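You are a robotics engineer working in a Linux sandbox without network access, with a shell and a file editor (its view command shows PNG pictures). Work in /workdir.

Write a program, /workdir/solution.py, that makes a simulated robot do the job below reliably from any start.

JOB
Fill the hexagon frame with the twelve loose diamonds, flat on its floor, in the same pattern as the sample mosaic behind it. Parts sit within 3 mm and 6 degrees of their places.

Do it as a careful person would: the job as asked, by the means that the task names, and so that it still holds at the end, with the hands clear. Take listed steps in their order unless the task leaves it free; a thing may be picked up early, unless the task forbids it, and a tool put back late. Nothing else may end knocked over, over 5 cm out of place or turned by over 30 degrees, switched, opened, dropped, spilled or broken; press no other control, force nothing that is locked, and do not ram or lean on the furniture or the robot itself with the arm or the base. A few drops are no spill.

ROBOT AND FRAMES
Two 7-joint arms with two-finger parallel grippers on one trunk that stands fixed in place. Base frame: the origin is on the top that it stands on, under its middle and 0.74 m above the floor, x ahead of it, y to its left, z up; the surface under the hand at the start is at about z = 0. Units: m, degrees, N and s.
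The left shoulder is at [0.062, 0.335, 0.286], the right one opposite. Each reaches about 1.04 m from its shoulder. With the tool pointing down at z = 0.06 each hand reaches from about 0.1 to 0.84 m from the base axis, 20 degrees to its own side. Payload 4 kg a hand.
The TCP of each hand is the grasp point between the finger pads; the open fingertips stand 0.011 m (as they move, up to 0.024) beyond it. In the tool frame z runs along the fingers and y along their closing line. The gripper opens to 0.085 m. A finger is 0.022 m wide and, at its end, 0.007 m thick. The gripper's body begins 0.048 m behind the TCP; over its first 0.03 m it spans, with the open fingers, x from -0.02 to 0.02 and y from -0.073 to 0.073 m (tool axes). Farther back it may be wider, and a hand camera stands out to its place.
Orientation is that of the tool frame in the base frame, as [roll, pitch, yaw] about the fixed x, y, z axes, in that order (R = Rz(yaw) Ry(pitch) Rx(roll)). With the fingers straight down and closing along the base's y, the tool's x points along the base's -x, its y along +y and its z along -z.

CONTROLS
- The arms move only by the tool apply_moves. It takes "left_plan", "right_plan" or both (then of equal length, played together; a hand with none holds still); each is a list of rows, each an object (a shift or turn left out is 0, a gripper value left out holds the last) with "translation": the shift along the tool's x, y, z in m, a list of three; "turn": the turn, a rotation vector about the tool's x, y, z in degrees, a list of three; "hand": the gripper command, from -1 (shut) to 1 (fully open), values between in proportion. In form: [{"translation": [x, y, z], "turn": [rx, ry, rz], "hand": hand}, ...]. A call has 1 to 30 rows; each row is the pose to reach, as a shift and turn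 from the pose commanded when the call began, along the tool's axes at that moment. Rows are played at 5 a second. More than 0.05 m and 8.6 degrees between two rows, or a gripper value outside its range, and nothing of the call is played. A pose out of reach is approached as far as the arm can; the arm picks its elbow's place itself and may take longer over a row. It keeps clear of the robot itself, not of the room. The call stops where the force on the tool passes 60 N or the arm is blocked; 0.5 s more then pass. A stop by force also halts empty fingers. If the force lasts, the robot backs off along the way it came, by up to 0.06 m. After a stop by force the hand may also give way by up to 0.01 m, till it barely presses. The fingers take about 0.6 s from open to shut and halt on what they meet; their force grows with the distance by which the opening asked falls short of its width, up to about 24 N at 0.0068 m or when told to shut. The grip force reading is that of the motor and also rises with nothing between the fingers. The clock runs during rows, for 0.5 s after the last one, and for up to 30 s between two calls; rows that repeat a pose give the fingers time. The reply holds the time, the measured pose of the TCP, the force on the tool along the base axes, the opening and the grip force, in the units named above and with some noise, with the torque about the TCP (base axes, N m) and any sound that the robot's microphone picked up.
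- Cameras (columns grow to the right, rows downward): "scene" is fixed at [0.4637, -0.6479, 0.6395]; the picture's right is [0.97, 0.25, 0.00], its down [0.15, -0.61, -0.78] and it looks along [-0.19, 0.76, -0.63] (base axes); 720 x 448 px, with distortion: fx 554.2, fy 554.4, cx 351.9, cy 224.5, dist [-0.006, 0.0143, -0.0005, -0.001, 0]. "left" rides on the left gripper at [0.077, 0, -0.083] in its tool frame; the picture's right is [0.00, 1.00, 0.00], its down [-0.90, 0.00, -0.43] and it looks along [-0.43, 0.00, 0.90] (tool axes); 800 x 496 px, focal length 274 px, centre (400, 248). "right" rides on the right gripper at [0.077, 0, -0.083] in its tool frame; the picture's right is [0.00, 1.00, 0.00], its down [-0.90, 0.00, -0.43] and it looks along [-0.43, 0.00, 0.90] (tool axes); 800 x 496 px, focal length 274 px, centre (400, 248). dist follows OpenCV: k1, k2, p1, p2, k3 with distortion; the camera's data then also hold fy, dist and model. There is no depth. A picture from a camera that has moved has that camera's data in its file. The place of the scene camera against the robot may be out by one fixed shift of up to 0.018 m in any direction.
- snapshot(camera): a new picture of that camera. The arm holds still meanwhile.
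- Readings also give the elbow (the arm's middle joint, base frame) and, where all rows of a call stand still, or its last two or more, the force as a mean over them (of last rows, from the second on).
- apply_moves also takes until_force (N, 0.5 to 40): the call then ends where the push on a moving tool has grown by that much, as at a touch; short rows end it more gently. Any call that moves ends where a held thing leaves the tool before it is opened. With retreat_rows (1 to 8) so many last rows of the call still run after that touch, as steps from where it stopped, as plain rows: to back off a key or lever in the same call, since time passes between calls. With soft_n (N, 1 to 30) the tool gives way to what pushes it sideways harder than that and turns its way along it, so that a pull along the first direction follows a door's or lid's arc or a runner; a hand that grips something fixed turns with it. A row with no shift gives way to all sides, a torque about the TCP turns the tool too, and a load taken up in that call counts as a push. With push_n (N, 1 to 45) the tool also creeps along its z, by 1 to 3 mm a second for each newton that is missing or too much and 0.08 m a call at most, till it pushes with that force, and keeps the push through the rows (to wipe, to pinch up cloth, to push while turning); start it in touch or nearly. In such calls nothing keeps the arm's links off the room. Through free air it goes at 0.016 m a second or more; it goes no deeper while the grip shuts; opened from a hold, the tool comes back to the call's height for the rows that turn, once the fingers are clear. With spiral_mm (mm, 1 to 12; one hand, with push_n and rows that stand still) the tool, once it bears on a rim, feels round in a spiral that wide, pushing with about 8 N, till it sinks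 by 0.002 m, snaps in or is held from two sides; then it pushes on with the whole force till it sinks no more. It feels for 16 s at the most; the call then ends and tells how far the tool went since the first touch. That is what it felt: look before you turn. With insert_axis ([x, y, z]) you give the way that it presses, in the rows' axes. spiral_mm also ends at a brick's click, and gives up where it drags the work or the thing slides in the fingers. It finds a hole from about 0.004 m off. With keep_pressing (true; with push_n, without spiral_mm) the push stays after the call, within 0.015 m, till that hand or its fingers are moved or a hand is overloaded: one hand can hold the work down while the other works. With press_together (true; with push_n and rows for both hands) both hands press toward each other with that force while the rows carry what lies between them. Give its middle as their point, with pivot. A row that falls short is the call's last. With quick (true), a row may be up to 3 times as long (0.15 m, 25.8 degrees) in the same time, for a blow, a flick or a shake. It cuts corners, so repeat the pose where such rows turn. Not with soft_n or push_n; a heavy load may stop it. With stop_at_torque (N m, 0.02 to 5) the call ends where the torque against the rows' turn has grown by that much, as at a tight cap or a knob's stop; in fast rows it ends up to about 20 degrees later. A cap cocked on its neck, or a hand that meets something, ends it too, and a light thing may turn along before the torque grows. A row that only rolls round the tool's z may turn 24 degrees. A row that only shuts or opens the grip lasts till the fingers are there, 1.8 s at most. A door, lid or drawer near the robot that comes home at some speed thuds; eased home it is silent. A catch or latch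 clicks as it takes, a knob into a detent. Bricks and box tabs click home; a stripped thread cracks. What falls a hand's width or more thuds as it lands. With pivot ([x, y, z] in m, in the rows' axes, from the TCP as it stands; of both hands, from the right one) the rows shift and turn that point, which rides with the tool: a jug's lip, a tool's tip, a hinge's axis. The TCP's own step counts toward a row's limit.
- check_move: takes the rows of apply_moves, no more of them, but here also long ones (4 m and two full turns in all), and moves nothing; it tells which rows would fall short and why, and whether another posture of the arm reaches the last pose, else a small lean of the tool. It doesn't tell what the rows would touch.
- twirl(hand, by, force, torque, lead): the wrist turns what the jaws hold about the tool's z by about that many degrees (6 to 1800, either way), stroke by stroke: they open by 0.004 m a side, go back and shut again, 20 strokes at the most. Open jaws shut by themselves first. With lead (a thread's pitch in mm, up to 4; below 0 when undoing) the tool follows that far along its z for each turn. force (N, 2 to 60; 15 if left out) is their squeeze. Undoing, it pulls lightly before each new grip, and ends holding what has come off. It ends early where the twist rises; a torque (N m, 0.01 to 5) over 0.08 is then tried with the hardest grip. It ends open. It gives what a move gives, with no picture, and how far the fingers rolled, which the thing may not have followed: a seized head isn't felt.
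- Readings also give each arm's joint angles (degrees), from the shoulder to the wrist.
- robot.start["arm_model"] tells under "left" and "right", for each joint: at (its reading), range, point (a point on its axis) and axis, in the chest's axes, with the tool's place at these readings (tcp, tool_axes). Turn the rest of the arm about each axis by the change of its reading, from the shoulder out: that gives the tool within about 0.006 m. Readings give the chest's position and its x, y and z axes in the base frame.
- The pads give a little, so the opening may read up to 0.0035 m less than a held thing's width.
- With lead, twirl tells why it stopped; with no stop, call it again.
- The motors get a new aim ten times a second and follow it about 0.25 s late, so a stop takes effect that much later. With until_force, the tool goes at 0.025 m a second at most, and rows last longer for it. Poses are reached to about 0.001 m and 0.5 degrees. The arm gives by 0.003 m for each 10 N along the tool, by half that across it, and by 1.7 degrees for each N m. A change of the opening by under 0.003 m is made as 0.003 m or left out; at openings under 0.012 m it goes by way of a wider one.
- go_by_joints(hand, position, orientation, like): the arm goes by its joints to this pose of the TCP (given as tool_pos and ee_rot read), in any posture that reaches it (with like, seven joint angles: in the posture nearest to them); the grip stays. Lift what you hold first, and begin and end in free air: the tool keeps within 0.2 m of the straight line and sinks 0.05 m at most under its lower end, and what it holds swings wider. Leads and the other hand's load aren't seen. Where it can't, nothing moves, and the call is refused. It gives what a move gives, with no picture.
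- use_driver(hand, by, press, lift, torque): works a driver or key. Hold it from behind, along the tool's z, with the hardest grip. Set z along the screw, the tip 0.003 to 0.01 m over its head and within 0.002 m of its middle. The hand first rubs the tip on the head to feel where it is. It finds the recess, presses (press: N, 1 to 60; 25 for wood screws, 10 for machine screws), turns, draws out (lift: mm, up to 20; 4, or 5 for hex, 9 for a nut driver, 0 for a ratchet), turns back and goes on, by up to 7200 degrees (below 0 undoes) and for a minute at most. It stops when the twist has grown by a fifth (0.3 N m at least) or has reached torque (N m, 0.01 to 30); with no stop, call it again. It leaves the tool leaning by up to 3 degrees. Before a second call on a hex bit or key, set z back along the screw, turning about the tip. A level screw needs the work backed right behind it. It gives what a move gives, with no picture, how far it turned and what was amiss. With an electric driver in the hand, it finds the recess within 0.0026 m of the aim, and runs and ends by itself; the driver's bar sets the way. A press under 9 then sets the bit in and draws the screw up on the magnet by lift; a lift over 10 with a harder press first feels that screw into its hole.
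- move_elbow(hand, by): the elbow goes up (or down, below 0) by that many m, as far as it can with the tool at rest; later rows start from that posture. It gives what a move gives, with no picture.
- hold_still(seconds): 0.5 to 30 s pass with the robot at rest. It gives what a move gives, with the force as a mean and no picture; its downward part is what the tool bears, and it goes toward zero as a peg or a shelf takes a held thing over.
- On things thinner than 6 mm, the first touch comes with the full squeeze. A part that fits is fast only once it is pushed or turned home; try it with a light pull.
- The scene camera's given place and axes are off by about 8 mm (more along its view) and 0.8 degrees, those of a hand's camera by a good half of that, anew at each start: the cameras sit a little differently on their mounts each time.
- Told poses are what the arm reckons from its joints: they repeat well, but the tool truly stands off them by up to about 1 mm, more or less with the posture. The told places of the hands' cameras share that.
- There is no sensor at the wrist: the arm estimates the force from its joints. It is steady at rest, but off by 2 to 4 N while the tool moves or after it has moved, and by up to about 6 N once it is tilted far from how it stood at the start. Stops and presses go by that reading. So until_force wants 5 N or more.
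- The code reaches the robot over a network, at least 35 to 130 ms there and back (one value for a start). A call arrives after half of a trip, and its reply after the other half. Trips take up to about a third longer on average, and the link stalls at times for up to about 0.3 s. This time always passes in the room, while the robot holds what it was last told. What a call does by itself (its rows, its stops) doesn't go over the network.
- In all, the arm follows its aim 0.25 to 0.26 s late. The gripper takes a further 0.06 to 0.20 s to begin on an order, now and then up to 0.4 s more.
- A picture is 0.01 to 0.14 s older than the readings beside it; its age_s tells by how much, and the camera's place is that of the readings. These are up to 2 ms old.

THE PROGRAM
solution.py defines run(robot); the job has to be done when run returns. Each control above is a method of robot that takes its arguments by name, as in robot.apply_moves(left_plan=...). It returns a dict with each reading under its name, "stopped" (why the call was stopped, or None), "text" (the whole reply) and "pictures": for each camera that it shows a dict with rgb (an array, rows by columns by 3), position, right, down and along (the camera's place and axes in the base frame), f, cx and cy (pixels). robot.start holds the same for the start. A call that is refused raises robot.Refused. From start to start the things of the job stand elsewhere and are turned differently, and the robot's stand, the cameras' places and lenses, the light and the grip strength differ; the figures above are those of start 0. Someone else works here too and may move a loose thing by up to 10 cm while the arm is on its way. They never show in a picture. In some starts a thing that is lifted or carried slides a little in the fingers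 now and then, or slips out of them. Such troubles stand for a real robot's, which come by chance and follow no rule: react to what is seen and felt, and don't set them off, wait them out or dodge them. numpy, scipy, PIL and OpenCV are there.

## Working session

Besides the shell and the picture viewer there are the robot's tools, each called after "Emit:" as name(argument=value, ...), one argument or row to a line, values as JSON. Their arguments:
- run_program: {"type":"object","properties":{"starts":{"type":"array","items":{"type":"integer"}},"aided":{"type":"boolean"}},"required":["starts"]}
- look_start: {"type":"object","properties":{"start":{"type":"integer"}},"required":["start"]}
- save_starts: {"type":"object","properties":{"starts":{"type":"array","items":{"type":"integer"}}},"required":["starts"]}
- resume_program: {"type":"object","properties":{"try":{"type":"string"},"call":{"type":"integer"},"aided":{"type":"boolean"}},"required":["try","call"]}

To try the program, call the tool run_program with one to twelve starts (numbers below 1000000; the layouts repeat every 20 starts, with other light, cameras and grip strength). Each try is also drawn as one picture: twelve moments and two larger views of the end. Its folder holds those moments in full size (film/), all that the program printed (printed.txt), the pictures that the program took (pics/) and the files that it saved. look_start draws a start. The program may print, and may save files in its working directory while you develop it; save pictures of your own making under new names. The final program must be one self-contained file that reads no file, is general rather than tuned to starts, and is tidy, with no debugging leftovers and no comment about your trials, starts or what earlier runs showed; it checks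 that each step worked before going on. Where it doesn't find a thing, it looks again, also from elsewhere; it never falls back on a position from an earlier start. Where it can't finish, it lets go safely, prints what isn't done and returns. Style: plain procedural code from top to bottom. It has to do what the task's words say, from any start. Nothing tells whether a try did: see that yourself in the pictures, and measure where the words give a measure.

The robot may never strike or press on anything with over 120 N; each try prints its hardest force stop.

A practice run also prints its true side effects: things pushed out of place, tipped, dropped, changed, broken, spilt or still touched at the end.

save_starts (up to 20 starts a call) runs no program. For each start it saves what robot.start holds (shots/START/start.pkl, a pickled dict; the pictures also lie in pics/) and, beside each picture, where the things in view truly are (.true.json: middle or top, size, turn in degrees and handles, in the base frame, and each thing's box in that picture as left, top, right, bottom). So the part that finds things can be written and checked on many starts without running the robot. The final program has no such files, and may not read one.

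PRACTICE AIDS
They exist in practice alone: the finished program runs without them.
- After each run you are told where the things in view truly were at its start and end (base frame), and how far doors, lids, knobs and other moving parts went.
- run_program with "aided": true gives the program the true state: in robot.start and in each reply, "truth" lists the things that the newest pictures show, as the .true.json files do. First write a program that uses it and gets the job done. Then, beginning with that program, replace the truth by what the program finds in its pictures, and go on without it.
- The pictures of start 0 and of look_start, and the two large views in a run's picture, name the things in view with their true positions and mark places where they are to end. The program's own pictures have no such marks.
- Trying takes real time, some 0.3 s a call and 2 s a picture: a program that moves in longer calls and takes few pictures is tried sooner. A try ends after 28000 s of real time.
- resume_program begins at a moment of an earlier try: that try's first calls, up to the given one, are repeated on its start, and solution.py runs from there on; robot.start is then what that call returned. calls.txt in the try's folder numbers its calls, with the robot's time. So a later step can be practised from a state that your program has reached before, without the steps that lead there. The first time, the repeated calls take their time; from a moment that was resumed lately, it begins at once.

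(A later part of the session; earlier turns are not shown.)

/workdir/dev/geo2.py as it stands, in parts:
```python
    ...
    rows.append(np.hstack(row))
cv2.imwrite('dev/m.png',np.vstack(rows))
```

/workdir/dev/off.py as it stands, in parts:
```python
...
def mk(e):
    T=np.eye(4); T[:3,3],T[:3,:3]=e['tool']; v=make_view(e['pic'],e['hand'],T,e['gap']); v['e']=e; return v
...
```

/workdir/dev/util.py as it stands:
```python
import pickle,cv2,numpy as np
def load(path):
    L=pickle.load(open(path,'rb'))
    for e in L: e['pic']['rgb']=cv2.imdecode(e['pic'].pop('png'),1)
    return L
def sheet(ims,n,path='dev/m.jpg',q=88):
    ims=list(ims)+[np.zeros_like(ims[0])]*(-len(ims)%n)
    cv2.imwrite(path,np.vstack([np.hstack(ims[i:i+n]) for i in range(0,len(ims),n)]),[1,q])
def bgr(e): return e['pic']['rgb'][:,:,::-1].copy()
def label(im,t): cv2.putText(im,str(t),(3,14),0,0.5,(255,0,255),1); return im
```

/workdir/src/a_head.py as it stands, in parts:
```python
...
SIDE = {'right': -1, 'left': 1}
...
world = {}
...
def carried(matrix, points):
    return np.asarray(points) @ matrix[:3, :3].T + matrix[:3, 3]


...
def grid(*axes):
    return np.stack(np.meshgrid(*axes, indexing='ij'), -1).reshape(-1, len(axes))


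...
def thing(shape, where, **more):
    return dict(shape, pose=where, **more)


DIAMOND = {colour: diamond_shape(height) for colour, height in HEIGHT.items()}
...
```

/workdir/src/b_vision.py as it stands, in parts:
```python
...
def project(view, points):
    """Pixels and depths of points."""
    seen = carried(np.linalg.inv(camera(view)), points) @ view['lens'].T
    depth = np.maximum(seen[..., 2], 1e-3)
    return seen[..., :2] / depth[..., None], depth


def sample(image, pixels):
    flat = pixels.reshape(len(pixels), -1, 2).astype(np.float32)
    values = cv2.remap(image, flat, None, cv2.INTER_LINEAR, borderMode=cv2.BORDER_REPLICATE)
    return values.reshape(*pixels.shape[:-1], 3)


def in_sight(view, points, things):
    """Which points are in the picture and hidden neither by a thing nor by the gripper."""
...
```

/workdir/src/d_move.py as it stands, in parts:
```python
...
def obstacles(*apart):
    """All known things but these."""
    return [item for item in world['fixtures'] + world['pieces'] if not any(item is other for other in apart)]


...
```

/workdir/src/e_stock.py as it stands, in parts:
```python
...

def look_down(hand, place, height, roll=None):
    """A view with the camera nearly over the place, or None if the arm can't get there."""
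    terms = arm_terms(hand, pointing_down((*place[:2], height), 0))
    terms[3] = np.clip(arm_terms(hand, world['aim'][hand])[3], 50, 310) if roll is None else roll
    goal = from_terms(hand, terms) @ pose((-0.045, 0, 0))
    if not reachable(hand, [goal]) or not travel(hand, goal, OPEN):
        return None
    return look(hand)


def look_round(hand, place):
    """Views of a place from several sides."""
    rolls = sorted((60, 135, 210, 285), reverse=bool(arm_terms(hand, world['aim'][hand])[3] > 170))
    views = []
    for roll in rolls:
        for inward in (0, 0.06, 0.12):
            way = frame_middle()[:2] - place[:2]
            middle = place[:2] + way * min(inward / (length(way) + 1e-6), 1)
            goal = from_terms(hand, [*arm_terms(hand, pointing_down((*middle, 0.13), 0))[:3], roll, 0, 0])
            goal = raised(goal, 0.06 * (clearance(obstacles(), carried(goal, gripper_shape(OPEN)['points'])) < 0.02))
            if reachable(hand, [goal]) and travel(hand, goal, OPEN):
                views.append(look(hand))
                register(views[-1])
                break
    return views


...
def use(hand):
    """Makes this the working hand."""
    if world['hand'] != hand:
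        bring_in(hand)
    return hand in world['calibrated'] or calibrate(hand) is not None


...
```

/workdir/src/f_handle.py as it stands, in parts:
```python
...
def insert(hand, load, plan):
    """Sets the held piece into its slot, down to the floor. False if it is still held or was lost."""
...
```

```bash
cd /workdir && grep -v "admit 0.6 \[\]" runs/008_start21/trace.txt | cut -c1-230 | head -130
```

```text
[56s #12] calib right True [ 1.93 -0.2   1.91] [ 0.5  -0.06  0.23] frame [286.08  -2.19  -0.  ] 0.0 bias [0. 0.]
[68s #13] sample True olleoeoleleo
[68s #13]   admit 0.4 ['black(136.1,-89.6,17.0 y75 t0)0.88', 'black(155.6,90.9,17.0 y89 t0)0.87', 'black(451.9,236.4,17.0 y146 t0)0.81', 'black(174.8,-247.2,17.0 y103 t0)0.79', 'gold(248.0,-150.8,12.5 y77 t0)0.77', 'gold(396.4,-20
[86s #15] pick right beige(249.6,146.5,8.0 y105 t0) ok ['be0.81/0.6', 'be0.86/0.4'] gap 0.0288 0.0469 roll 114 82
[90s #16]   load True [ 0.24  0.4  -0.01] [ 0.   -0.02  0.03] 
[90s #16]   reg [-0.17  0.05  0.03]
[93s #16]   short right [301.34 -28.56  40.86] at [301.8 -27.7  42.9] stopped in row 7 (right hand): the force on the tool changed by as muc [0.1, 1.5, 3.9] 0.0288 [ 46  35  -7 117   9  28  90]
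[93s #16] insert ok [0.59 0.74 0.01] [0.1, 1.5, 3.9]
[98s #17]   order True be0.67/0.8
[106s #19] pick right beige(342.2,249.0,8.0 y100 t0) ok ['be0.81/0.7', 'be0.88/0.4'] gap 0.0288 0.0469 roll 115 90
[110s #20]   load True [ 0.38  0.43 -0.03] [ 0.01 -0.02  0.02] 
[110s #20]   reg [-0.21 -0.36  0.19]
[114s #20] insert ok [ 0.24  0.55 -0.17] [-0.7, 1.2, 7.0]
[119s #21]   order True be0.77/1.8 be0.88/0.2
[128s #23] pick right beige(281.5,279.3,8.0 y89 t0) ok ['be0.86/0.7', 'be0.90/0.3'] gap 0.0288 0.0469 roll 132 83
[132s #24]   load True [ 0.12  0.36 -0.02] [ 0.01 -0.02 -0.01] 
[132s #24]   reg [-0.12 -0.54 -0.18]
[135s #24] insert ok [ 0.44  0.45 -0.18] [-2.8, 1.6, 7.4]
[140s #25]   order True be0.74/1.7 be0.87/0.3 be0.73/0.4
[148s #27] pick right beige(296.8,-271.8,8.0 y130 t0) ok ['be0.86/0.4', 'be0.86/0.1'] gap 0.0288 0.0469 roll 95 150
[153s #28]   load True [0.13 0.34 0.02] [ 0.   -0.02  0.03] 
[153s #28]   reg [-0.11 -0.16 -0.07]
[157s #28] insert ok [0.69 0.2  0.08] [-0.3, 0.3, 7.0]
[162s #29]   order True be0.76/1.1 be0.75/0.3 be0.87/0.4 be0.87/0.3
[170s #31] pick right gold(248.0,-150.5,12.5 y78 t0) ok ['go0.91/0.6', 'go0.91/0.3'] gap 0.0288 0.0469 roll 117 201
[174s #32]   load True [-0.15  0.29  0.06] [ 0.01 -0.01 -0.01] 
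[174s #32]   reg [-0.31 -0.1  -0.11]
[178s #32]   short right [286.54 -53.08  49.67] at [286.4 -53.   51.7] stopped in row 13 (right hand): the force on the tool changed by as mu [-0.8, 1.2, 2.5] 0.0288 [ 64  32  19 123 -22  28   1]
[178s #32] insert ok [0.2  0.17 0.14] [-0.8, 1.2, 2.5]
[183s #33]   order True be0.77/0.9 be0.67/0.4 be0.90/0.5 be0.85/0.2 go0.78/0.5
[191s #35] pick right gold(395.6,-210.0,12.5 y163 t0) ok ['go0.89/0.8', 'go0.89/0.1'] gap 0.0288 0.0469 roll 188 203
[195s #36]   load True [-0.19  0.34 -0.  ] [ 0.   -0.03  0.  ] 
[195s #36]   reg [0.36 0.29 0.28]
[199s #36] insert ok [ 0.36  0.28 -0.2 ] [-3.6, 0.2, 7.2]
[204s #37]   order True be0.60/1.5 be0.68/0.3 be0.74/0.5 be0.89/0.2 go0.80/0.6 go0.80/0.2
[212s #39] pick right gold(384.9,-136.9,12.5 y4 t0) ok ['go0.83/0.5', 'go0.90/0.3'] gap 0.0288 0.0469 roll 178 210
[215s #39]   short right [255.95  -2.44  94.1 ] at [255.1  -2.8  94. ] stopped in row 13 (right hand): the held thing left the tool; the comm [1.5, -0.3, 0.1] 0.0 [ 76  29  23 117 -18  38 -11]
[215s #39] insert FAILED [-0.84 -0.47 41.9 ] [1.5, -0.3, 0.1]
[231s #43]   admit 0.6 ['gold(252.8,1.8,28.2 y-8 t46)0.84'] next ['gold(252.9,2.0,29.1 y-8 t48)0.84', 'beige(331.1,24.1,18.4 y121 t2)0.83']
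[231s #43]   admit 0.45 ['beige(271.6,25.0,18.0 y121 t0)0.54'] next ['gold(252.9,2.0,29.1 y-8 t48)0.84', 'beige(331.1,24.1,18.4 y121 t2)0.83']
[231s #43] stock [255.54  -2.66  64.4 ] missing [] open 6 cpu 70
[268s #45] pick right gold(396.5,149.1,12.5 y110 t0) ok ['go0.89/0.4', 'go0.90/0.4'] gap 0.0288 0.0469 roll 96 210
[273s #46]   load True [-0.21  0.33  0.04] [-0.01 -0.05  0.01] 
[273s #46]   reg [0.05 0.14 0.12]
[278s #46]   short right [286.01  49.51  49.32] at [286.3  49.5  51.5] stopped in row 12 (right hand): the force on the tool changed by as mu [-1.0, 2.5, 3.4] 0.0288 [ 75  40  23 107 -24  39  -7]
[278s #46] insert ok [ 0.18 -0.22  0.06] [-1.0, 2.5, 3.4]
[283s #47]   order True be0.88/0.5 be0.77/0.1 be0.73/0.4 go0.85/0.1 go0.78/1.2 be0.85/1.4 go0.67/1.4
[290s #49] pick right black(156.0,90.7,17.0 y88 t0) ok ['bl0.88/0.1', 'bl0.91/0.2'] gap 0.0288 0.0469 roll 199 199
[294s #50]   load True [-0.38  0.34  0.05] [ 0.02 -0.04 -0.03] 
[294s #50]   reg [ 0.27  0.08 -0.11]
[299s #50]   short right [330.15 -27.71  59.16] at [330.5 -27.9  60.8] stopped in row 17 (right hand): the force on the tool changed by as mu [-2.1, 1.7, 3.3] 0.0288 [ 64  35  23 114 -23  35   4]
[299s #50] insert ok [ 0.1  -0.32 -0.24] [-2.1, 1.7, 3.3]
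[304s #51]   order True be0.57/1.3 be0.79/0.2 be0.67/0.5 go0.83/0.1 go0.73/0.9 be0.87/1.7 go0.66/1.1 bl0.58/1.6
[313s #53] pick right black(136.5,-89.1,17.0 y75 t0) ok ['bl0.92/0.4', 'bl0.90/0.3'] gap 0.0288 0.0469 roll 148 146
[316s #54]   load True [0.01 0.37 0.05] [-0.   -0.03  0.  ] 
[316s #54]   reg [-0.19 -0.26 -0.27]
[323s #54] insert ok [ 0.14  0.47 -0.05] [-2.4, 0.8, 7.6]
[328s #55]   order False be0.48/3.2 be0.82/0.6 go0.52/2.1 go0.80/0.7 go0.46/0.9 bl0.59/1.0 bl0.73/0.6
[342s #59] stock [271.37 -27.45  26.95] missing [] open 3 cpu 1
[354s #61] pick right black(271.7,-27.2,27.0 y58 t0) ok ['bl0.72/0.9', 'bl0.78/0.5'] gap 0.0288 0.0469 roll 147 140
[360s #62]   load True [-0.48  0.36  0.01] [-0.01 -0.05  0.05] 
[364s #62] set_down True [ 225.7 -141.3   52. ] [  0.25  49.8    0.05 139.7   -0.1   -0.  ] [ 55.  25.   8. 142. -14.  14.  56.]
[381s #66]   admit 0.6 ['black(225.6,-142.3,17.0 y60 t0)0.91'] next ['black(225.6,-142.3,17.2 y60 t0)0.85', 'black(226.7,-153.7,14.5 y99 t90)0.27']
[381s #66]   admit 0.45 [] next ['black(225.6,-142.3,17.2 y60 t0)0.85', 'black(226.7,-153.7,14.5 y99 t90)0.27']
[381s #66] stock [ 226.06 -142.15   17.49] missing [] open 4 cpu 4
[394s #68] pick right black(449.8,230.5,17.0 y143 t0) FAILED ['bl0.88/1.0', 'bl0.03/5.3'] gap 0.0467 0.0469 roll 242 146
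[407s #72]   admit 0.6 ['black(444.1,303.0,17.0 y147 t0)0.87'] next ['black(444.1,302.9,17.5 y147 t0)0.83', 'black(511.8,74.7,97.2 y124 t0)0.25']
[407s #72]   admit 0.45 [] next ['black(444.1,302.9,17.5 y147 t0)0.83', 'black(511.8,74.7,97.2 y124 t0)0.25']
[407s #72] stock [449.79 230.49  17.  ] missing [] open 4 cpu 4
[420s #74] pick right black(226.4,-142.0,17.0 y60 t0) ok ['bl0.89/0.6', 'bl0.83/0.2'] gap 0.0288 0.0469 roll 139 146
[422s #75]   load True [-0.15  0.46  3.11] [ 0.04  0.29 -0.23] SLID
[422s #75]   reg [-0.15 -0.12 -0.35]
[429s #75]   short right [270.91 -27.26  62.76] at [271.2 -26.6  63.9] stopped in row 22 (right hand): the force on the tool changed by as mu [-0.6, 1.1, 3.6] 0.0288 [ 64  31  13 120 -13  30  47]
[429s #75] insert ok [ 0.49  0.79 -0.51] [-0.6, 1.1, 3.6]
[433s #76]   order False be0.43/4.2 be0.82/0.4 go0.57/2.0 go0.80/0.5 go0.59/1.0 bl0.61/0.3 bl0.53/2.1
[447s #80] stock [271.72 -27.13  26.49] missing [] open 3 cpu 1
[459s #82] pick right black(272.1,-26.6,27.0 y59 t0) ok ['bl0.50/2.4', 'bl0.81/1.8'] gap 0.0288 0.0469 roll 147 140
[465s #83]   load True [-0.61  0.46  0.04] [-0.02 -0.08  0.08] 
[469s #83] set_down True [ 225.8 -140.1   51.4] [  0.25  49.96   0.05 139.56  -0.1   -0.  ] [ 56.  25.  10. 142. -17.  14.  60.]
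[486s #87]   admit 0.6 ['black(225.9,-142.5,17.0 y60 t0)0.91'] next ['black(225.9,-142.5,17.2 y60 t0)0.86', 'black(272.9,-28.4,27.0 y59 t0)0.23']
[486s #87]   admit 0.45 [] next ['black(225.9,-142.5,17.2 y60 t0)0.86', 'black(272.9,-28.4,27.0 y59 t0)0.23']
[486s #87] stock [ 226.27 -142.49   17.07] missing [] open 4 cpu 5
[501s #89] pick right black(226.5,-142.2,17.0 y60 t0) ok ['bl0.88/0.5', 'bl0.84/0.2'] gap 0.0288 0.0469 roll 140 146
[504s #90]   load True [0.08 0.38 0.05] [-0.   -0.04  0.  ] 
[504s #90]   reg [-0.19 -0.16 -0.35]
[510s #90]   short right [271.06 -27.72  58.99] at [271.1 -27.7  60.8] stopped in row 22 (right hand): the force on the tool changed by as mu [-0.6, 0.2, 3.4] 0.0288 [ 67  32  16 121 -17  30  52]
[510s #90] insert ok [0.25 0.17 0.15] [-0.6, 0.2, 3.4]
[514s #91]   order True be0.54/0.7 be0.67/0.1 go0.57/2.0 go0.86/0.4 go0.45/2.4 bl0.63/0.3 bl0.71/0.5
[522s #93] pick right black(271.8,-26.9,27.0 y60 t0) ok ['bl0.76/0.4', 'bl0.79/0.9'] gap 0.0288 0.0469 roll 146 140
[528s #94]   load True [-0.63  0.35  3.03] [ 0.03  0.13 -0.06] SLID
[532s #94] set_down True [ 226.  -141.    54.3] [  0.25  49.79   0.05 139.89  -0.    -0.3 ] [ 59.  25.  14. 142. -21.  15.  64.]
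[549s #98]   admit 0.6 ['black(225.7,-141.3,17.0 y59 t0)0.92'] next ['black(225.7,-141.3,17.2 y59 t0)0.86', 'black(272.3,-28.8,27.0 y58 t0)0.23']
[549s #98]   admit 0.45 [] next ['black(225.7,-141.3,17.2 y59 t0)0.86', 'black(272.3,-28.8,27.0 y58 t0)0.23']
[549s #98] stock [ 226.54 -141.7    17.18] missing [] open 4 cpu 4
[563s #100] pick right black(226.3,-140.9,17.0 y59 t0) ok ['bl0.87/0.6', 'bl0.84/0.3'] gap 0.0288 0.0469 roll 141 146
[566s #101]   load True [0.06 0.34 0.03] [ 0.01 -0.04 -0.04] 
[566s #101]   reg [-0.11 -0.28 -0.32]
[573s #101] insert ok [ 0.77  1.44 -0.03] [-0.6, 2.0, 8.3]
[578s #102]   order False be0.43/0.4 be0.81/0.4 go0.68/3.2 go0.85/0.4 go0.47/2.6 bl0.67/0.5 bl0.79/1.1
[592s #106] stock [272.   -26.47  26.97] missing [] open 3 cpu 1
[604s #108] pick right black(271.9,-26.3,27.0 y61 t0) ok ['bl0.61/2.2', 'bl0.72/1.4'] gap 0.0288 0.0469 roll 145 140
[610s #109]   load True [-0.76  0.27  0.01] [ 0.01  0.01 -0.04] 
[614s #109] set_down True [ 226.  -141.3   51.4] [  0.25  49.75   0.05 139.75   0.2    0.2 ] [ 60.  25.  15. 142. -26.  15.  69.]
[630s #113]   admit 0.6 ['black(226.0,-142.5,17.0 y60 t0)0.90'] next ['black(226.0,-142.5,17.0 y60 t1)0.85', 'black(272.9,-28.4,27.0 y59 t0)0.22']
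[630s #113]   admit 0.45 [] next ['black(226.0,-142.5,17.0 y60 t1)0.85', 'black(272.9,-28.4,27.0 y59 t0)0.22']
[630s #113] stock [ 226.16 -142.05   17.58] missing [] open 4 cpu 4
[645s #115] pick right black(226.6,-142.0,17.0 y60 t0) ok ['bl0.87/0.5', 'bl0.84/0.3'] gap 0.0288 0.0469 roll 139 146
[648s #116]   load True [-0.14  0.43  0.04] [-0.01 -0.03  0.02] 
[648s #116]   reg [-0.22 -0.02 -0.32]
[655s #116] insert ok [0.36 0.32 0.06] [-2.5, 1.5, 10.4]
[660s #117]   order False be0.53/0.8 be0.76/0.6 go0.70/3.0 go0.76/0.5 go0.54/2.1 bl0.64/0.3 bl0.75/0.3
[674s #121] stock [271.59 -27.59  27.06] missing [] open 3 cpu 1
[686s #123] pick right black(272.7,-26.9,27.0 y57 t0) ok ['bl0.59/1.6', 'bl0.67/0.3'] gap 0.0288 0.0469 roll 148 140
[692s #124]   load True [-1.31  0.38  0.03] [-0.01 -0.06  0.04] 
[696s #124] set_down True [ 225.9 -140.3   51.5] [  0.25  49.91   0.05 139.81   0.    -0.1 ] [ 63.  26.  18. 142. -30.  16.  73.]
[713s #128]   admit 0.6 ['black(225.7,-142.2,17.0 y60 t0)0.89'] next ['black(225.7,-142.2,17.3 y60 t0)0.83', 'black(224.1,-145.6,17.5 y92 t80)0.31']
[713s #128]   admit 0.45 [] next ['black(225.7,-142.2,17.3 y60 t0)0.83', 'black(224.1,-145.6,17.5 y92 t80)0.31']
[713s #128] stock [ 226.34 -142.21   17.37] missing [] open 4 cpu 4
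[728s #130] pick right black(226.2,-142.0,17.0 y60 t0) ok ['bl0.86/0.6', 'bl0.82/0.1'] gap 0.0288 0.0469 roll 139 146
[729s #130]   short right [271.23 -27.87 102.8 ] at [ 244.2 -104.   122.4] stopped in row 5 (right hand): the held thing left the tool; the comma [-1.7, 1.0, 0.6] 0.0 [ 78  17  34 131 -16  36  58]
[729s #130] insert FAILED [-27.09 -76.25  61.6 ] [-1.7, 1.0, 0.6]
[746s #134]   admit 0.6 ['black(124.8,-113.4,14.5 y71 t90)0.88'] next ['black(124.4,-113.5,13.9 y71 t90)0.86', 'black(331.2,-27.5,27.0 y60 t0)0.56']
[746s #134]   admit 0.45 ['black(331.2,-27.5,27.0 y60 t0)0.56'] next ['black(124.4,-113.5,13.9 y71 t90)0.86', 'black(331.2,-27.5,27.0 y60 t0)0.56']
[746s #134] stock [ 244.14 -104.17   88.6 ] missing [] open 5 cpu 36
[784s #136] pick right black(331.7,-27.6,27.0 y62 t0) ok ['bl0.59/0.3', 'bl0.57/0.3'] gap 0.0288 0.0469 roll 197 184
[791s #137]   load True [-0.78  0.2   0.02] [ 0.01 -0.04 -0.02] 
[794s #137] set_down True [ 406.3 -101.5   51.7] [  0.42  34.14   0.05 184.14  -0.04  -0.14] [ 64.  42.  45. 113. -44.  43.  38.]
[812s #141]   admit 0.6 ['black(406.2,-101.7,17.0 y60 t0)0.79'] next ['black(406.2,-101.7,16.9 y60 t1)0.76', 'black(404.9,-94.7,14.5 y-83 t90)0.27']
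[812s #141]   admit 0.45 [] next ['black(406.2,-101.7,16.9 y60 t1)0.76', 'black(404.9,-94.7,14.5 y-83 t90)0.27']
[812s #141] stock [ 405.7  -102.15   17.48] missing [] open 5 cpu 4
```

```bash
cd /workdir && cat > dev/show.py <<'E'
import sys; sys.path.insert(0,'/workdir/dev')
from util import *
# show.py run n1,n2,.. [x0,y0,x1,y1] [scale] [cols]
L=load(f'/workdir/runs/{sys.argv[1]}/log.pkl'); ns=eval('['+sys.argv[2]+']')
box=eval(sys.argv[3]) if len(sys.argv)>3 else (0,0,800,496); k=float(sys.argv[4]) if len(sys.argv)>4 else 1; c=int(sys.argv[5]) if len(sys.argv)>5 else 2
sheet([label(cv2.resize(bgr(L[n])[box[1]:box[3],box[0]:box[2]],None,fx=k,fy=k,interpolation=cv2.INTER_CUBIC),f"{n} {L[n]['tag']} {L[n]['t']:.0f}") for n in ns],c)
E
python3 dev/show.py 008_start21 39,40,41,42 250,80,550,330 2.2 2
```

```text
(no output)
```

View /workdir/dev/m.jpg

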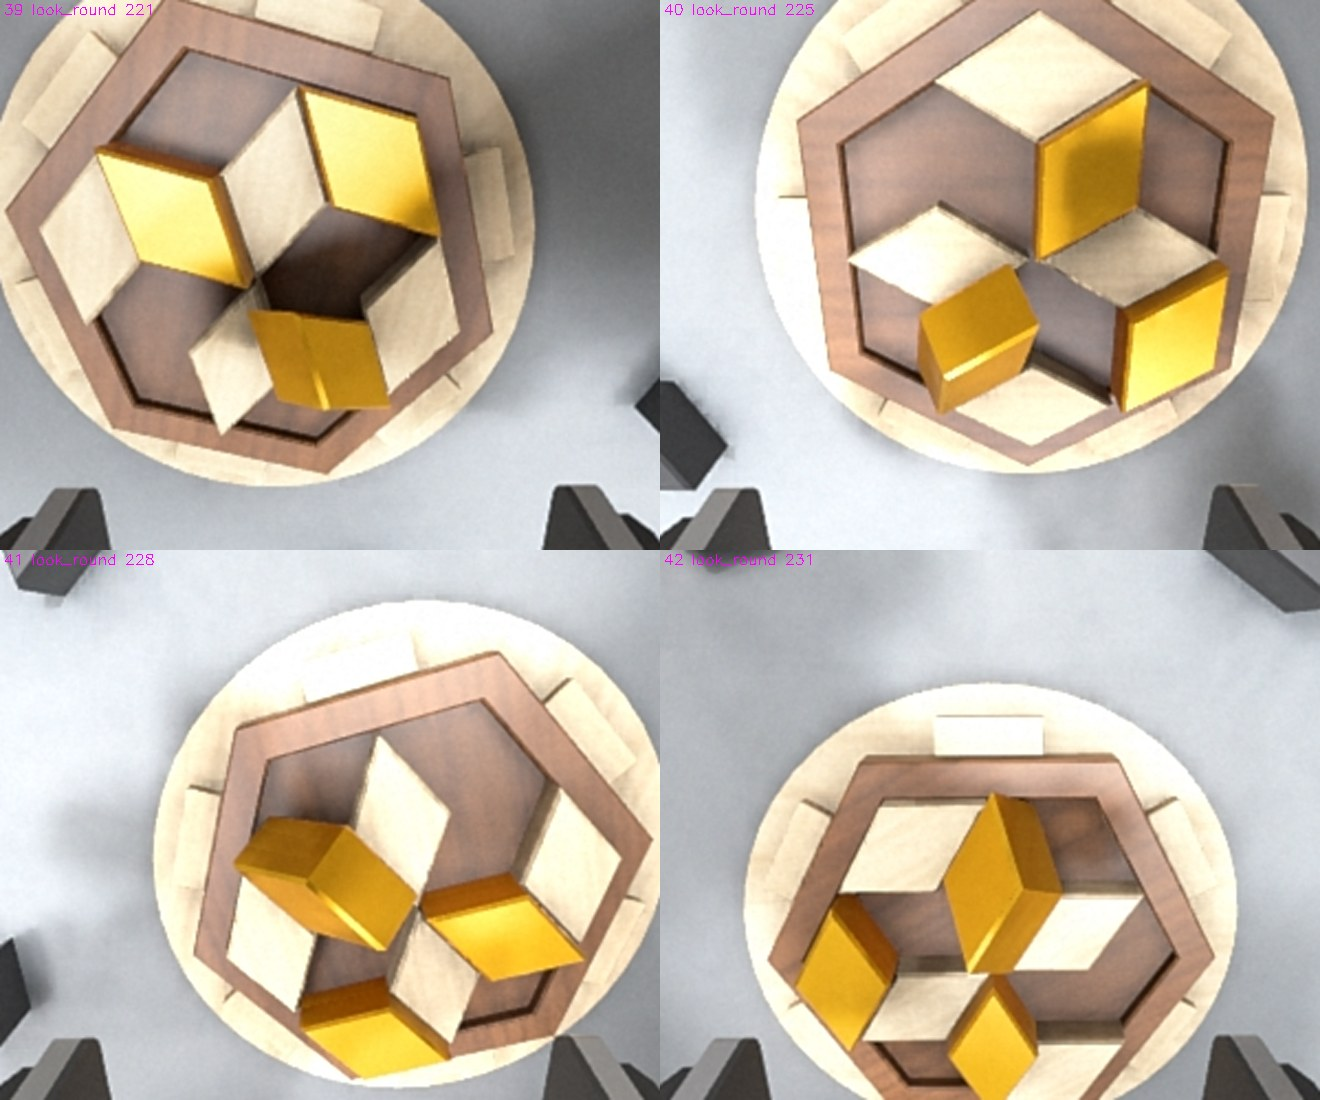

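```bash
cd /workdir && grep -h -E "SLID|FAILED|left the tool|order False|unreach" runs/008_start{22,30,34,36}/trace.txt | cut -c1-220; grep -h -E "SLID|left the tool|unreach" runs/008_start21/trace.txt | cut -c1-220; sed -n 150,400p runs/008_start21/trace.txt | grep -E "pick|insert|set_down|short" | cut -c1-200 | head -50
```

```text
[321s #59]   order False be0.43/1.4 be0.63/0.5 be0.90/0.7 be0.66/1.2 go0.85/0.5 go0.87/0.2 go0.87/1.0 go0.87/1.1 bl0.59/0.3 bl0.75/0.7
[360s #67]   order False be0.52/0.7 be0.79/0.8 be0.58/2.8 go0.76/0.5 go0.77/0.1 go0.87/0.5 go0.79/0.4 bl0.56/0.5 bl0.82/0.4 bl0.90/0.4
[102s #17]   unreachable right [[0.59, 81.36, 0.03, 126.08], [0.35, 59.79, 0.08, 89.76]]
[300s #54]   load True [-0.9   0.21  3.77] [ 0.07 -0.82  0.04] SLID
[355s #63]   order False be0.64/1.7 be0.44/2.9 be0.59/3.1 go0.78/1.3 go0.79/1.8 go0.84/0.3 go0.60/1.2 bl0.45/0.3 bl0.58/0.5 bl0.59/2.7
[392s #71]   order False be0.63/1.4 be0.84/1.0 go0.81/0.8 go0.81/0.7 go0.89/0.5 go0.63/5.6 bl0.74/0.4 bl0.61/0.3 bl0.87/0.7 bl0.54/0.5
[255s #45]   order False be0.75/4.9 be0.80/0.7 be0.85/0.8 be0.75/0.3 go0.74/0.1 go0.75/0.6 go0.84/0.5 go0.67/0.2
[292s #53]   order False be0.44/1.9 be0.69/0.7 be0.69/0.5 be0.90/1.3 go0.80/0.7 go0.67/0.4 go0.65/0.3 go0.51/2.6 bl0.61/1.1
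[352s #65]   unreachable right [[0.73, 59.58, 0.05, 107.83], [0.47, 60.8, 0.1, 150.81]]
[352s #65]   unreachable right [[0.73, 59.58, 0.05, 167.83], [0.47, 60.8, 0.1, 210.81]]
[352s #65]   unreachable right [[0.73, 59.58, 0.05, 287.83], [0.47, 60.8, 0.1, 150.81]]
[352s #65]   unreachable right [[0.73, 59.58, 0.05, 167.83], [0.47, 60.8, 0.1, 30.81]]
[352s #65]   unreachable right [[0.73, 59.58, 0.05, 287.83], [0.47, 60.8, 0.1, 330.81]]
[352s #65]   unreachable right [[0.73, 59.58, 0.05, 107.83], [0.47, 60.8, 0.1, 330.81]]
[352s #65]   unreachable right [[0.73, 59.58, 0.05, 347.83], [0.47, 60.8, 0.1, 210.81]]
[352s #65]   unreachable right [[0.73, 59.58, 0.05, 347.83], [0.47, 60.8, 0.1, 30.81]]
[118s #21]   unreachable right [[0.67, 79.7, 0.03, 130.59], [0.53, 59.85, 0.08, 89.77]]
[118s #21]   unreachable right [[0.67, 79.7, 0.03, 190.59], [0.53, 59.85, 0.08, 149.77]]
[118s #21]   unreachable right [[0.67, 79.7, 0.03, 130.59], [0.53, 59.85, 0.08, 269.77]]
[275s #49]   order False be0.71/4.1 be0.77/0.4 be0.88/0.9 be0.78/1.5 go0.91/0.5 go0.82/0.7 go0.71/0.1 go0.54/0.9 bl0.50/1.8
[342s #63] pick right black(372.8,306.8,17.0 y86 t0) FAILED ['bl0.88/1.4', 'bl0.15/7.3'] gap 0.0473 0.0469 roll 188 219
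[382s #71]   order False be0.62/2.7 be0.89/0.3 be0.52/1.0 go0.77/3.1 go0.60/1.4 go0.80/0.6 go0.58/1.5 bl0.67/0.1 bl0.60/0.5 bl0.73/1.2 bl0.69/0.2
[215s #39]   short right [255.95  -2.44  94.1 ] at [255.1  -2.8  94. ] stopped in row 13 (right hand): the held thing left the tool; the comm [1.5, -0.3, 0.1] 0.0 [ 76  29  23 117 -18  38 -11]
[422s #75]   load True [-0.15  0.46  3.11] [ 0.04  0.29 -0.23] SLID
[528s #94]   load True [-0.63  0.35  3.03] [ 0.03  0.13 -0.06] SLID
[729s #130]   short right [271.23 -27.87 102.8 ] at [ 244.2 -104.   122.4] stopped in row 5 (right hand): the held thing left the tool; the comma [-1.7, 1.0, 0.6] 0.0 [ 78  17  34 131 -16  36  58]
[837s #145]   unreachable right [[0.74, 59.08, 0.05, 61.94], [0.37, 55.73, 0.1, 145.73]]
[837s #145]   unreachable right [[0.74, 59.08, 0.05, 241.94], [0.37, 55.73, 0.1, 145.73]]
[837s #145]   unreachable right [[0.74, 59.08, 0.05, 61.94], [0.37, 55.73, 0.1, 325.73]]
[837s #145]   unreachable right [[0.74, 59.08, 0.05, 241.94], [0.37, 55.73, 0.1, 325.73]]
[931s #163]   load True [8.13 0.27 0.05] [-0.04 -0.98  0.35] SLID
[1275s #239]   load True [-0.62  0.19  3.87] [ 0.04 -1.3  -0.21] SLID
[1385s #262]   load True [-0.97  0.09  4.07] [ 0.03 -0.42 -0.03] SLID
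[832s #144] insert ok [ 0.95  0.52 -0.1 ] [-3.3, -0.4, 7.9]
[880s #153] pick left black(173.3,-246.2,17.0 y104 t0) ok ['bl0.73/2.1', 'bl0.68/0.4'] gap 0.0288 0.0469 roll 213 150
[891s #154]   short left [271.37 -27.93  59.17] at [272.29 -28.18  60.9 ] stopped in row 22 (left hand): the force on the tool changed by as muc [0.1, 1.5, -2.5] 0.0288 [ 43  38 -24 110  24  37   8]
[891s #154] insert ok [ 0.88  0.07 -0.3 ] [0.1, 1.5, -2.5]
[925s #162] pick left beige(330.2,31.5,18.0 y122 t0) ok ['be0.64/1.3', 'be0.75/1.9', 'be0.69/0.7'] gap 0.0288 0.0359 roll 141 127
[935s #163] set_down True [426.66  65.5   33.5 ] [  0.45 -36.47   0.03 126.93  -1.1   -0.11] [ 22.  43. -20. 105.  22.  35.  34.]
[993s #169] pick left black(271.9,-27.1,27.0 y59 t0) ok ['bl0.80/0.4', 'bl0.79/0.8'] gap 0.0288 0.0469 roll 149 149
[1003s #170] set_down True [ 345.71 -143.32   51.5 ] [  0.56 -59.33   0.05 149.29  -0.2   -0.1 ] [ 46.  51. -23.  82.  23.  52.  14.]
[1029s #175] pick left black(330.2,-27.5,27.0 y60 t0) FAILED ['bl0.34/0.8'] gap 0.0472 0.0469 roll 263 260
[1061s #183] pick left black(334.7,-24.4,27.0 y61 t0) FAILED ['bl0.57/0.6', 'bl0.49/4.4', 'bl0.63/3.9', 'bl0.48/4.1'] gap 0.0472 0.0469 roll 84 80
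[1079s #188] pick left black(330.1,-27.5,27.0 y60 t0) FAILED ['bl0.33/0.5'] gap 0.0472 0.0469 roll 263 260
[1103s #195] pick left black(332.5,-25.2,27.0 y59 t0) FAILED ['bl0.60/1.0', 'bl0.48/5.0', 'bl0.43/2.8'] gap 0.0472 0.0469 roll 82 80
[1122s #200] pick left black(330.2,-27.5,27.0 y60 t0) FAILED ['bl0.34/0.4'] gap 0.0472 0.0469 roll 263 260
[1149s #208] pick left black(335.2,-23.6,27.0 y63 t0) FAILED ['bl0.57/0.3', 'bl0.46/3.6', 'bl0.62/2.9', 'bl0.44/4.9'] gap 0.0472 0.0469 roll 85 80
[1168s #213] pick left black(330.1,-27.6,27.0 y60 t0) FAILED ['bl0.34/0.5'] gap 0.0472 0.0469 roll 263 260
[1189s #219] pick left black(334.8,-24.1,27.0 y61 t0) FAILED ['bl0.56/0.8', 'bl0.44/4.7'] gap 0.0472 0.0469 roll 84 80
[1207s #224] pick left black(330.4,-27.3,27.0 y60 t0) FAILED ['bl0.33/0.3'] gap 0.0472 0.0469 roll 263 260
[1232s #231] pick left black(332.1,-25.7,27.0 y60 t0) ok ['bl0.56/0.3', 'bl0.46/3.9', 'bl0.46/2.1'] gap 0.0288 0.0469 roll 83 80
[1241s #232] set_down True [ 429.37 -100.32   51.4 ] [  0.57 -49.84   0.05  80.1   -0.14   0.04] [ 28.  58. -42.  78.  41.  60.  72.]
[1268s #238] pick left gold(314.8,-1.0,22.5 y-179 t0) ok ['go0.66/0.3', 'go0.87/0.1'] gap 0.0288 0.0469 roll 264 275
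[1278s #239] set_down True [345.98 137.78  46.  ] [  0.35 -34.78   0.05 274.64   1.4   -0.58] [ 40.  32.   6. 125.  -4.  24. -91.]
[1305s #245] pick left beige(426.6,57.9,8.0 y120 t0) ok ['be0.86/0.4', 'be0.89/0.3'] gap 0.0288 0.0469 roll 127 139
[1311s #246] insert ok [0.55 0.18 0.07] [-0.8, 0.1, 2.3]
[1323s #249] pick left gold(345.7,139.0,12.5 y30 t0) ok ['go0.85/0.3', 'go0.87/0.3'] gap 0.0288 0.0469 roll 95 83
[1330s #250] insert ok [ 0.01  0.01 -0.08] [-1.7, 0.0, 2.6]
[1344s #253] pick left black(445.2,302.0,17.0 y147 t0) ok ['bl0.88/1.0', 'bl0.91/0.5'] gap 0.0288 0.0469 roll 122 83
[1354s #254] insert ok [ 0.18 -0.14 -0.31] [-0.3, -1.6, 1.9]
[1382s #261] pick left black(345.8,-142.8,17.0 y60 t0) ok ['bl0.91/0.3', 'bl0.89/0.1'] gap 0.0288 0.0469 roll 149 150
[1392s #262] insert ok [ 0.24  0.24 -1.47] [-0.1, -2.2, 0.4]
[1422s #269] pick left beige(330.9,24.1,18.0 y121 t0) ok ['be0.89/5.5', 'be0.87/0.1'] gap 0.0288 0.0359 roll 140 127
[1433s #270] set_down True [426.72  59.1   33.  ] [  0.46 -37.11   0.03 127.47  -0.     0.1 ] [ 23.  44. -20. 104.  23.  37.  32.]
```

```bash
cd /workdir && grep -A28 "891s #154\] insert" runs/008_start21/trace.txt | cut -c1-210 | head -16; python3 dev/show.py 008_start21 154,156,159,160,161,162,174,179,180 230,100,570,400 1.5 3
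```

```text
[891s #154] insert ok [ 0.88  0.07 -0.3 ] [0.1, 1.5, -2.5]
[896s #155]   order False be0.82/1.0 be0.80/1.0 go0.68/0.9 go0.76/0.3 be0.83/5.0 go0.78/0.2 bl0.61/1.0 bl0.68/1.2
[910s #159] stock [272.11 -27.85  26.7 ] missing [] open 4 cpu 1
[925s #162] pick left beige(330.2,31.5,18.0 y122 t0) ok ['be0.64/1.3', 'be0.75/1.9', 'be0.69/0.7'] gap 0.0288 0.0359 roll 141 127
[931s #163]   load True [8.13 0.27 0.05] [-0.04 -0.98  0.35] SLID
[935s #163] set_down True [426.66  65.5   33.5 ] [  0.45 -36.47   0.03 126.93  -1.1   -0.11] [ 22.  43. -20. 105.  22.  35.  34.]
[952s #167]   admit 0.6 [] next ['black(331.2,-27.0,27.0 y60 t0)0.47', 'black(331.1,-27.1,27.0 y60 t0)0.46']
[952s #167]   admit 0.6 ['beige(426.9,58.0,8.0 y120 t0)0.82'] next ['beige(426.9,58.2,8.5 y120 t1)0.78', 'black(331.2,-27.1,27.0 y60 t0)0.47']
[952s #167]   admit 0.6 [] next ['beige(426.9,58.2,8.5 y120 t1)0.78', 'black(331.2,-27.1,27.0 y60 t0)0.47']
[952s #167]   admit 0.45 ['black(331.2,-27.1,27.0 y60 t0)0.47'] next ['beige(426.9,58.2,8.5 y120 t1)0.78', 'black(331.2,-27.0,27.0 y60 t0)0.47']
[952s #167] stock [426.49  57.97   8.39] missing [] open 4 cpu 32
[993s #169] pick left black(271.9,-27.1,27.0 y59 t0) ok ['bl0.80/0.4', 'bl0.79/0.8'] gap 0.0288 0.0469 roll 149 149
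[999s #170]   load True [-0.5   0.16  0.11] [-0.01 -0.06 -0.01] 
[1003s #170] set_down True [ 345.71 -143.32   51.5 ] [  0.56 -59.33   0.05 149.29  -0.2   -0.1 ] [ 46.  51. -23.  82.  23.  52.  14.]
[1020s #174]   admit 0.6 [] next ['black(301.8,17.6,27.0 y63 t0)0.16', 'black(270.7,-27.5,27.0 y59 t0)0.13']
[1020s #174]   admit 0.6 ['black(346.2,-143.4,17.0 y60 t0)0.80'] next ['black(346.3,-143.4,17.9 y60 t0)0.75', 'black(152.0,-117.6,28.9 y163 t90)0.28']
```

View /workdir/dev/m.jpg

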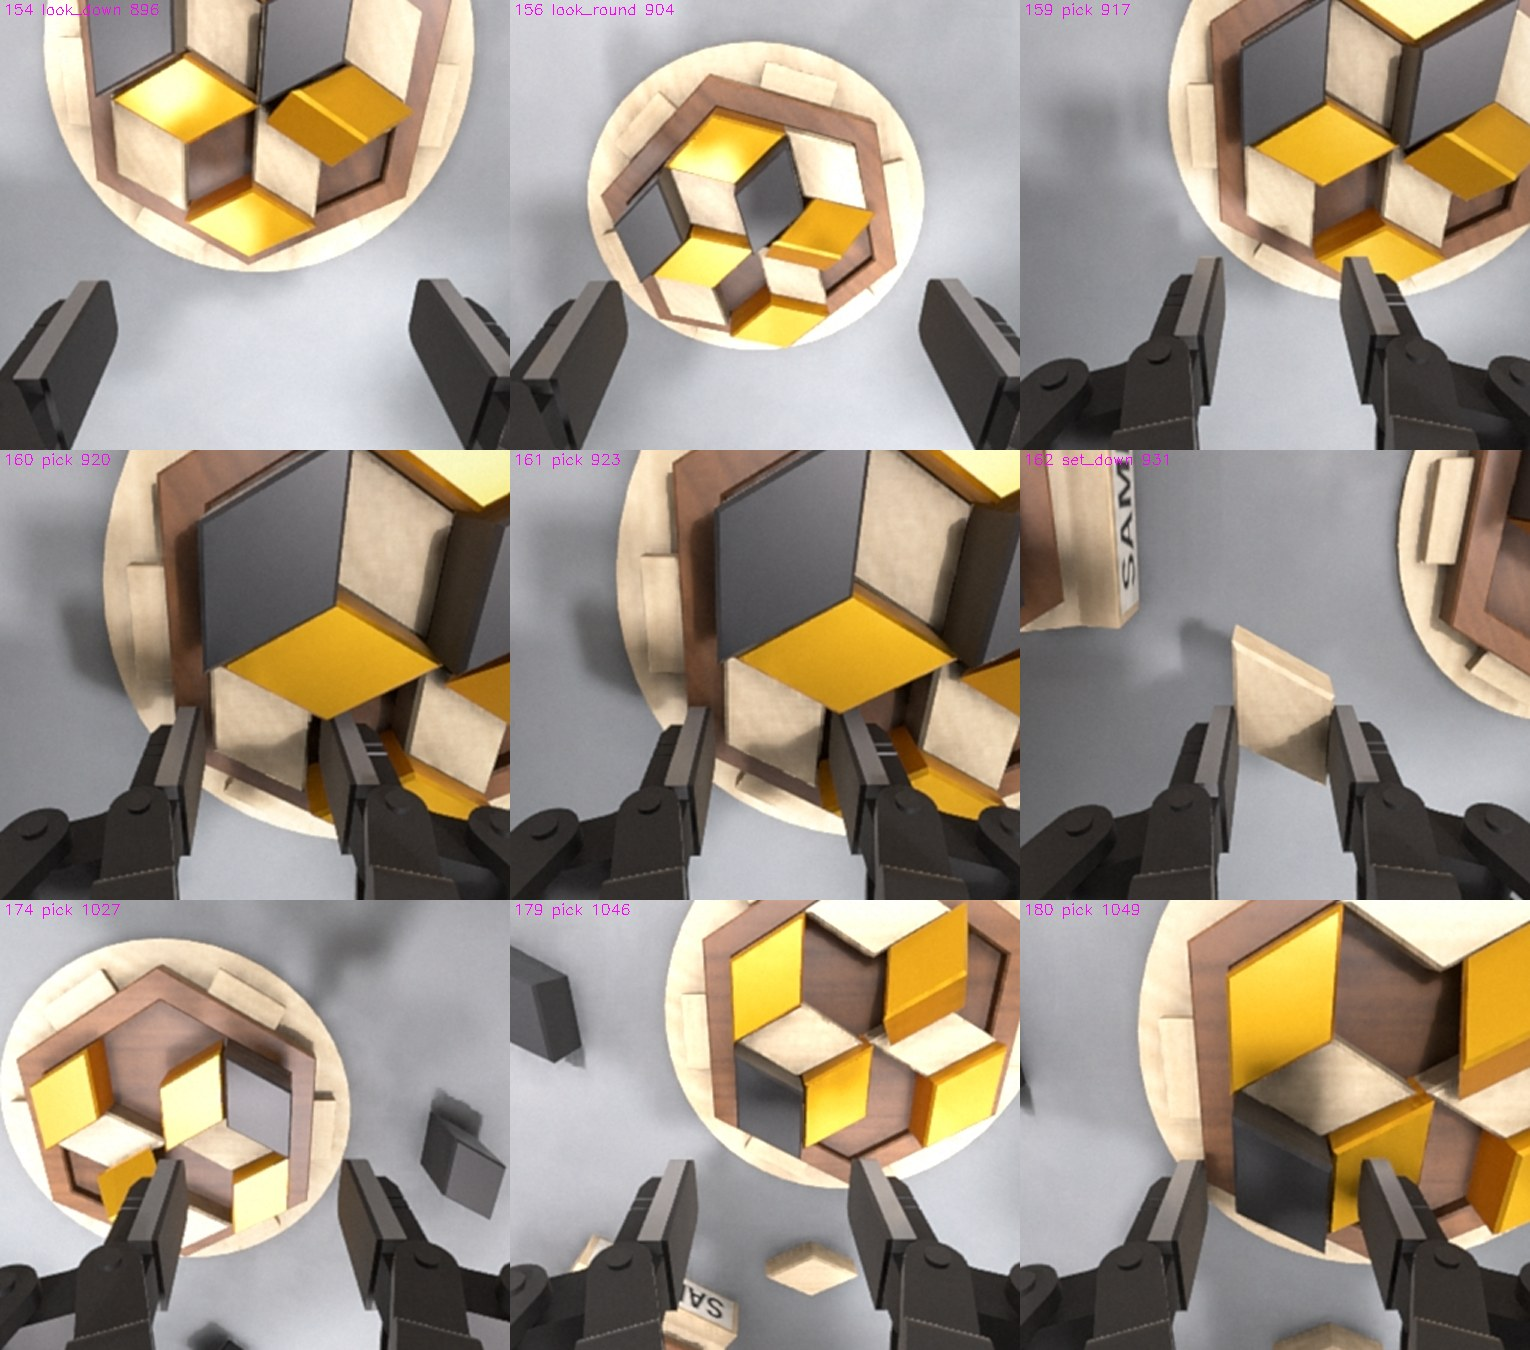

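```bash
cd /workdir && cat >> dev/off.py <<'E'
def reopen(f):
    L=load(f'/workdir/runs/{f}/log.pkl'); W=pickle.load(open(f'/workdir/runs/{f}/world.pkl','rb')); world.clear(); world.update(W)
    return L
def at(e):
    world['pieces']=[thing(DIAMOND[c],T,colour=c) for c,T in e['pieces']]
    return mk(e)
E
cat > dev/t_col.py <<'E'
exec(open('/workdir/dev/off.py').read())
import matplotlib; matplotlib.use('Agg'); import matplotlib.pyplot as plt
runs=['007_start20','008_start21','008_start22','008_start30','008_start34','008_start36']
fig,ax=plt.subplots(3,4,figsize=(18,11)); 
for i,f in enumerate(runs):
    L=reopen(f)
    for j,h in enumerate(SIDE):
        E=[e for e in L if e['hand']==h]
        if not E: continue
        med=np.array([np.median(e['pic']['rgb'][:248:4,::4].reshape(-1,3),0) for e in E])
        us=np.median(med[:6]/med[:6].mean(1)[:,None],0)
        print(f,h,us,'spread',np.std(med[:12]/med[:12].mean(1)[:,None],0), med.mean(1)[:12])
        a=ax.flat[2*i+j]
        for e in E[:90]:
            if e['tag'] not in('pick','look_down','look_round'): continue
            v=at(e)
            for p in world['pieces']:
                pts=carried(p['pose'],p['faces']); ok=in_sight(v,pts,obstacles())&(project(v,pts)[1]<0.25)
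                if not ok.any(): continue
                c=(sample(v['rgb'],project(v,pts)[0])+1.0)[ok]; 
                a.plot(1-(c[:,2]/us[2])/(c[:,0]/us[0]),c.mean(1),'.',ms=2,color={'gold':'orange','beige':'g','black':'k'}[p['colour']])
        a.set_title(f+h); a.set_xlim(-.3,1); a.grid()
plt.tight_layout(); plt.savefig('dev/m.png',dpi=80)
E
python3 dev/t_col.py
```

```text
Traceback (most recent call last):
  File "/workdir/dev/t_col.py", line 2, in <module>
    import matplotlib; matplotlib.use('Agg'); import matplotlib.pyplot as plt
    ^^^^^^^^^^^^^^^^^
ModuleNotFoundError: No module named 'matplotlib'
```

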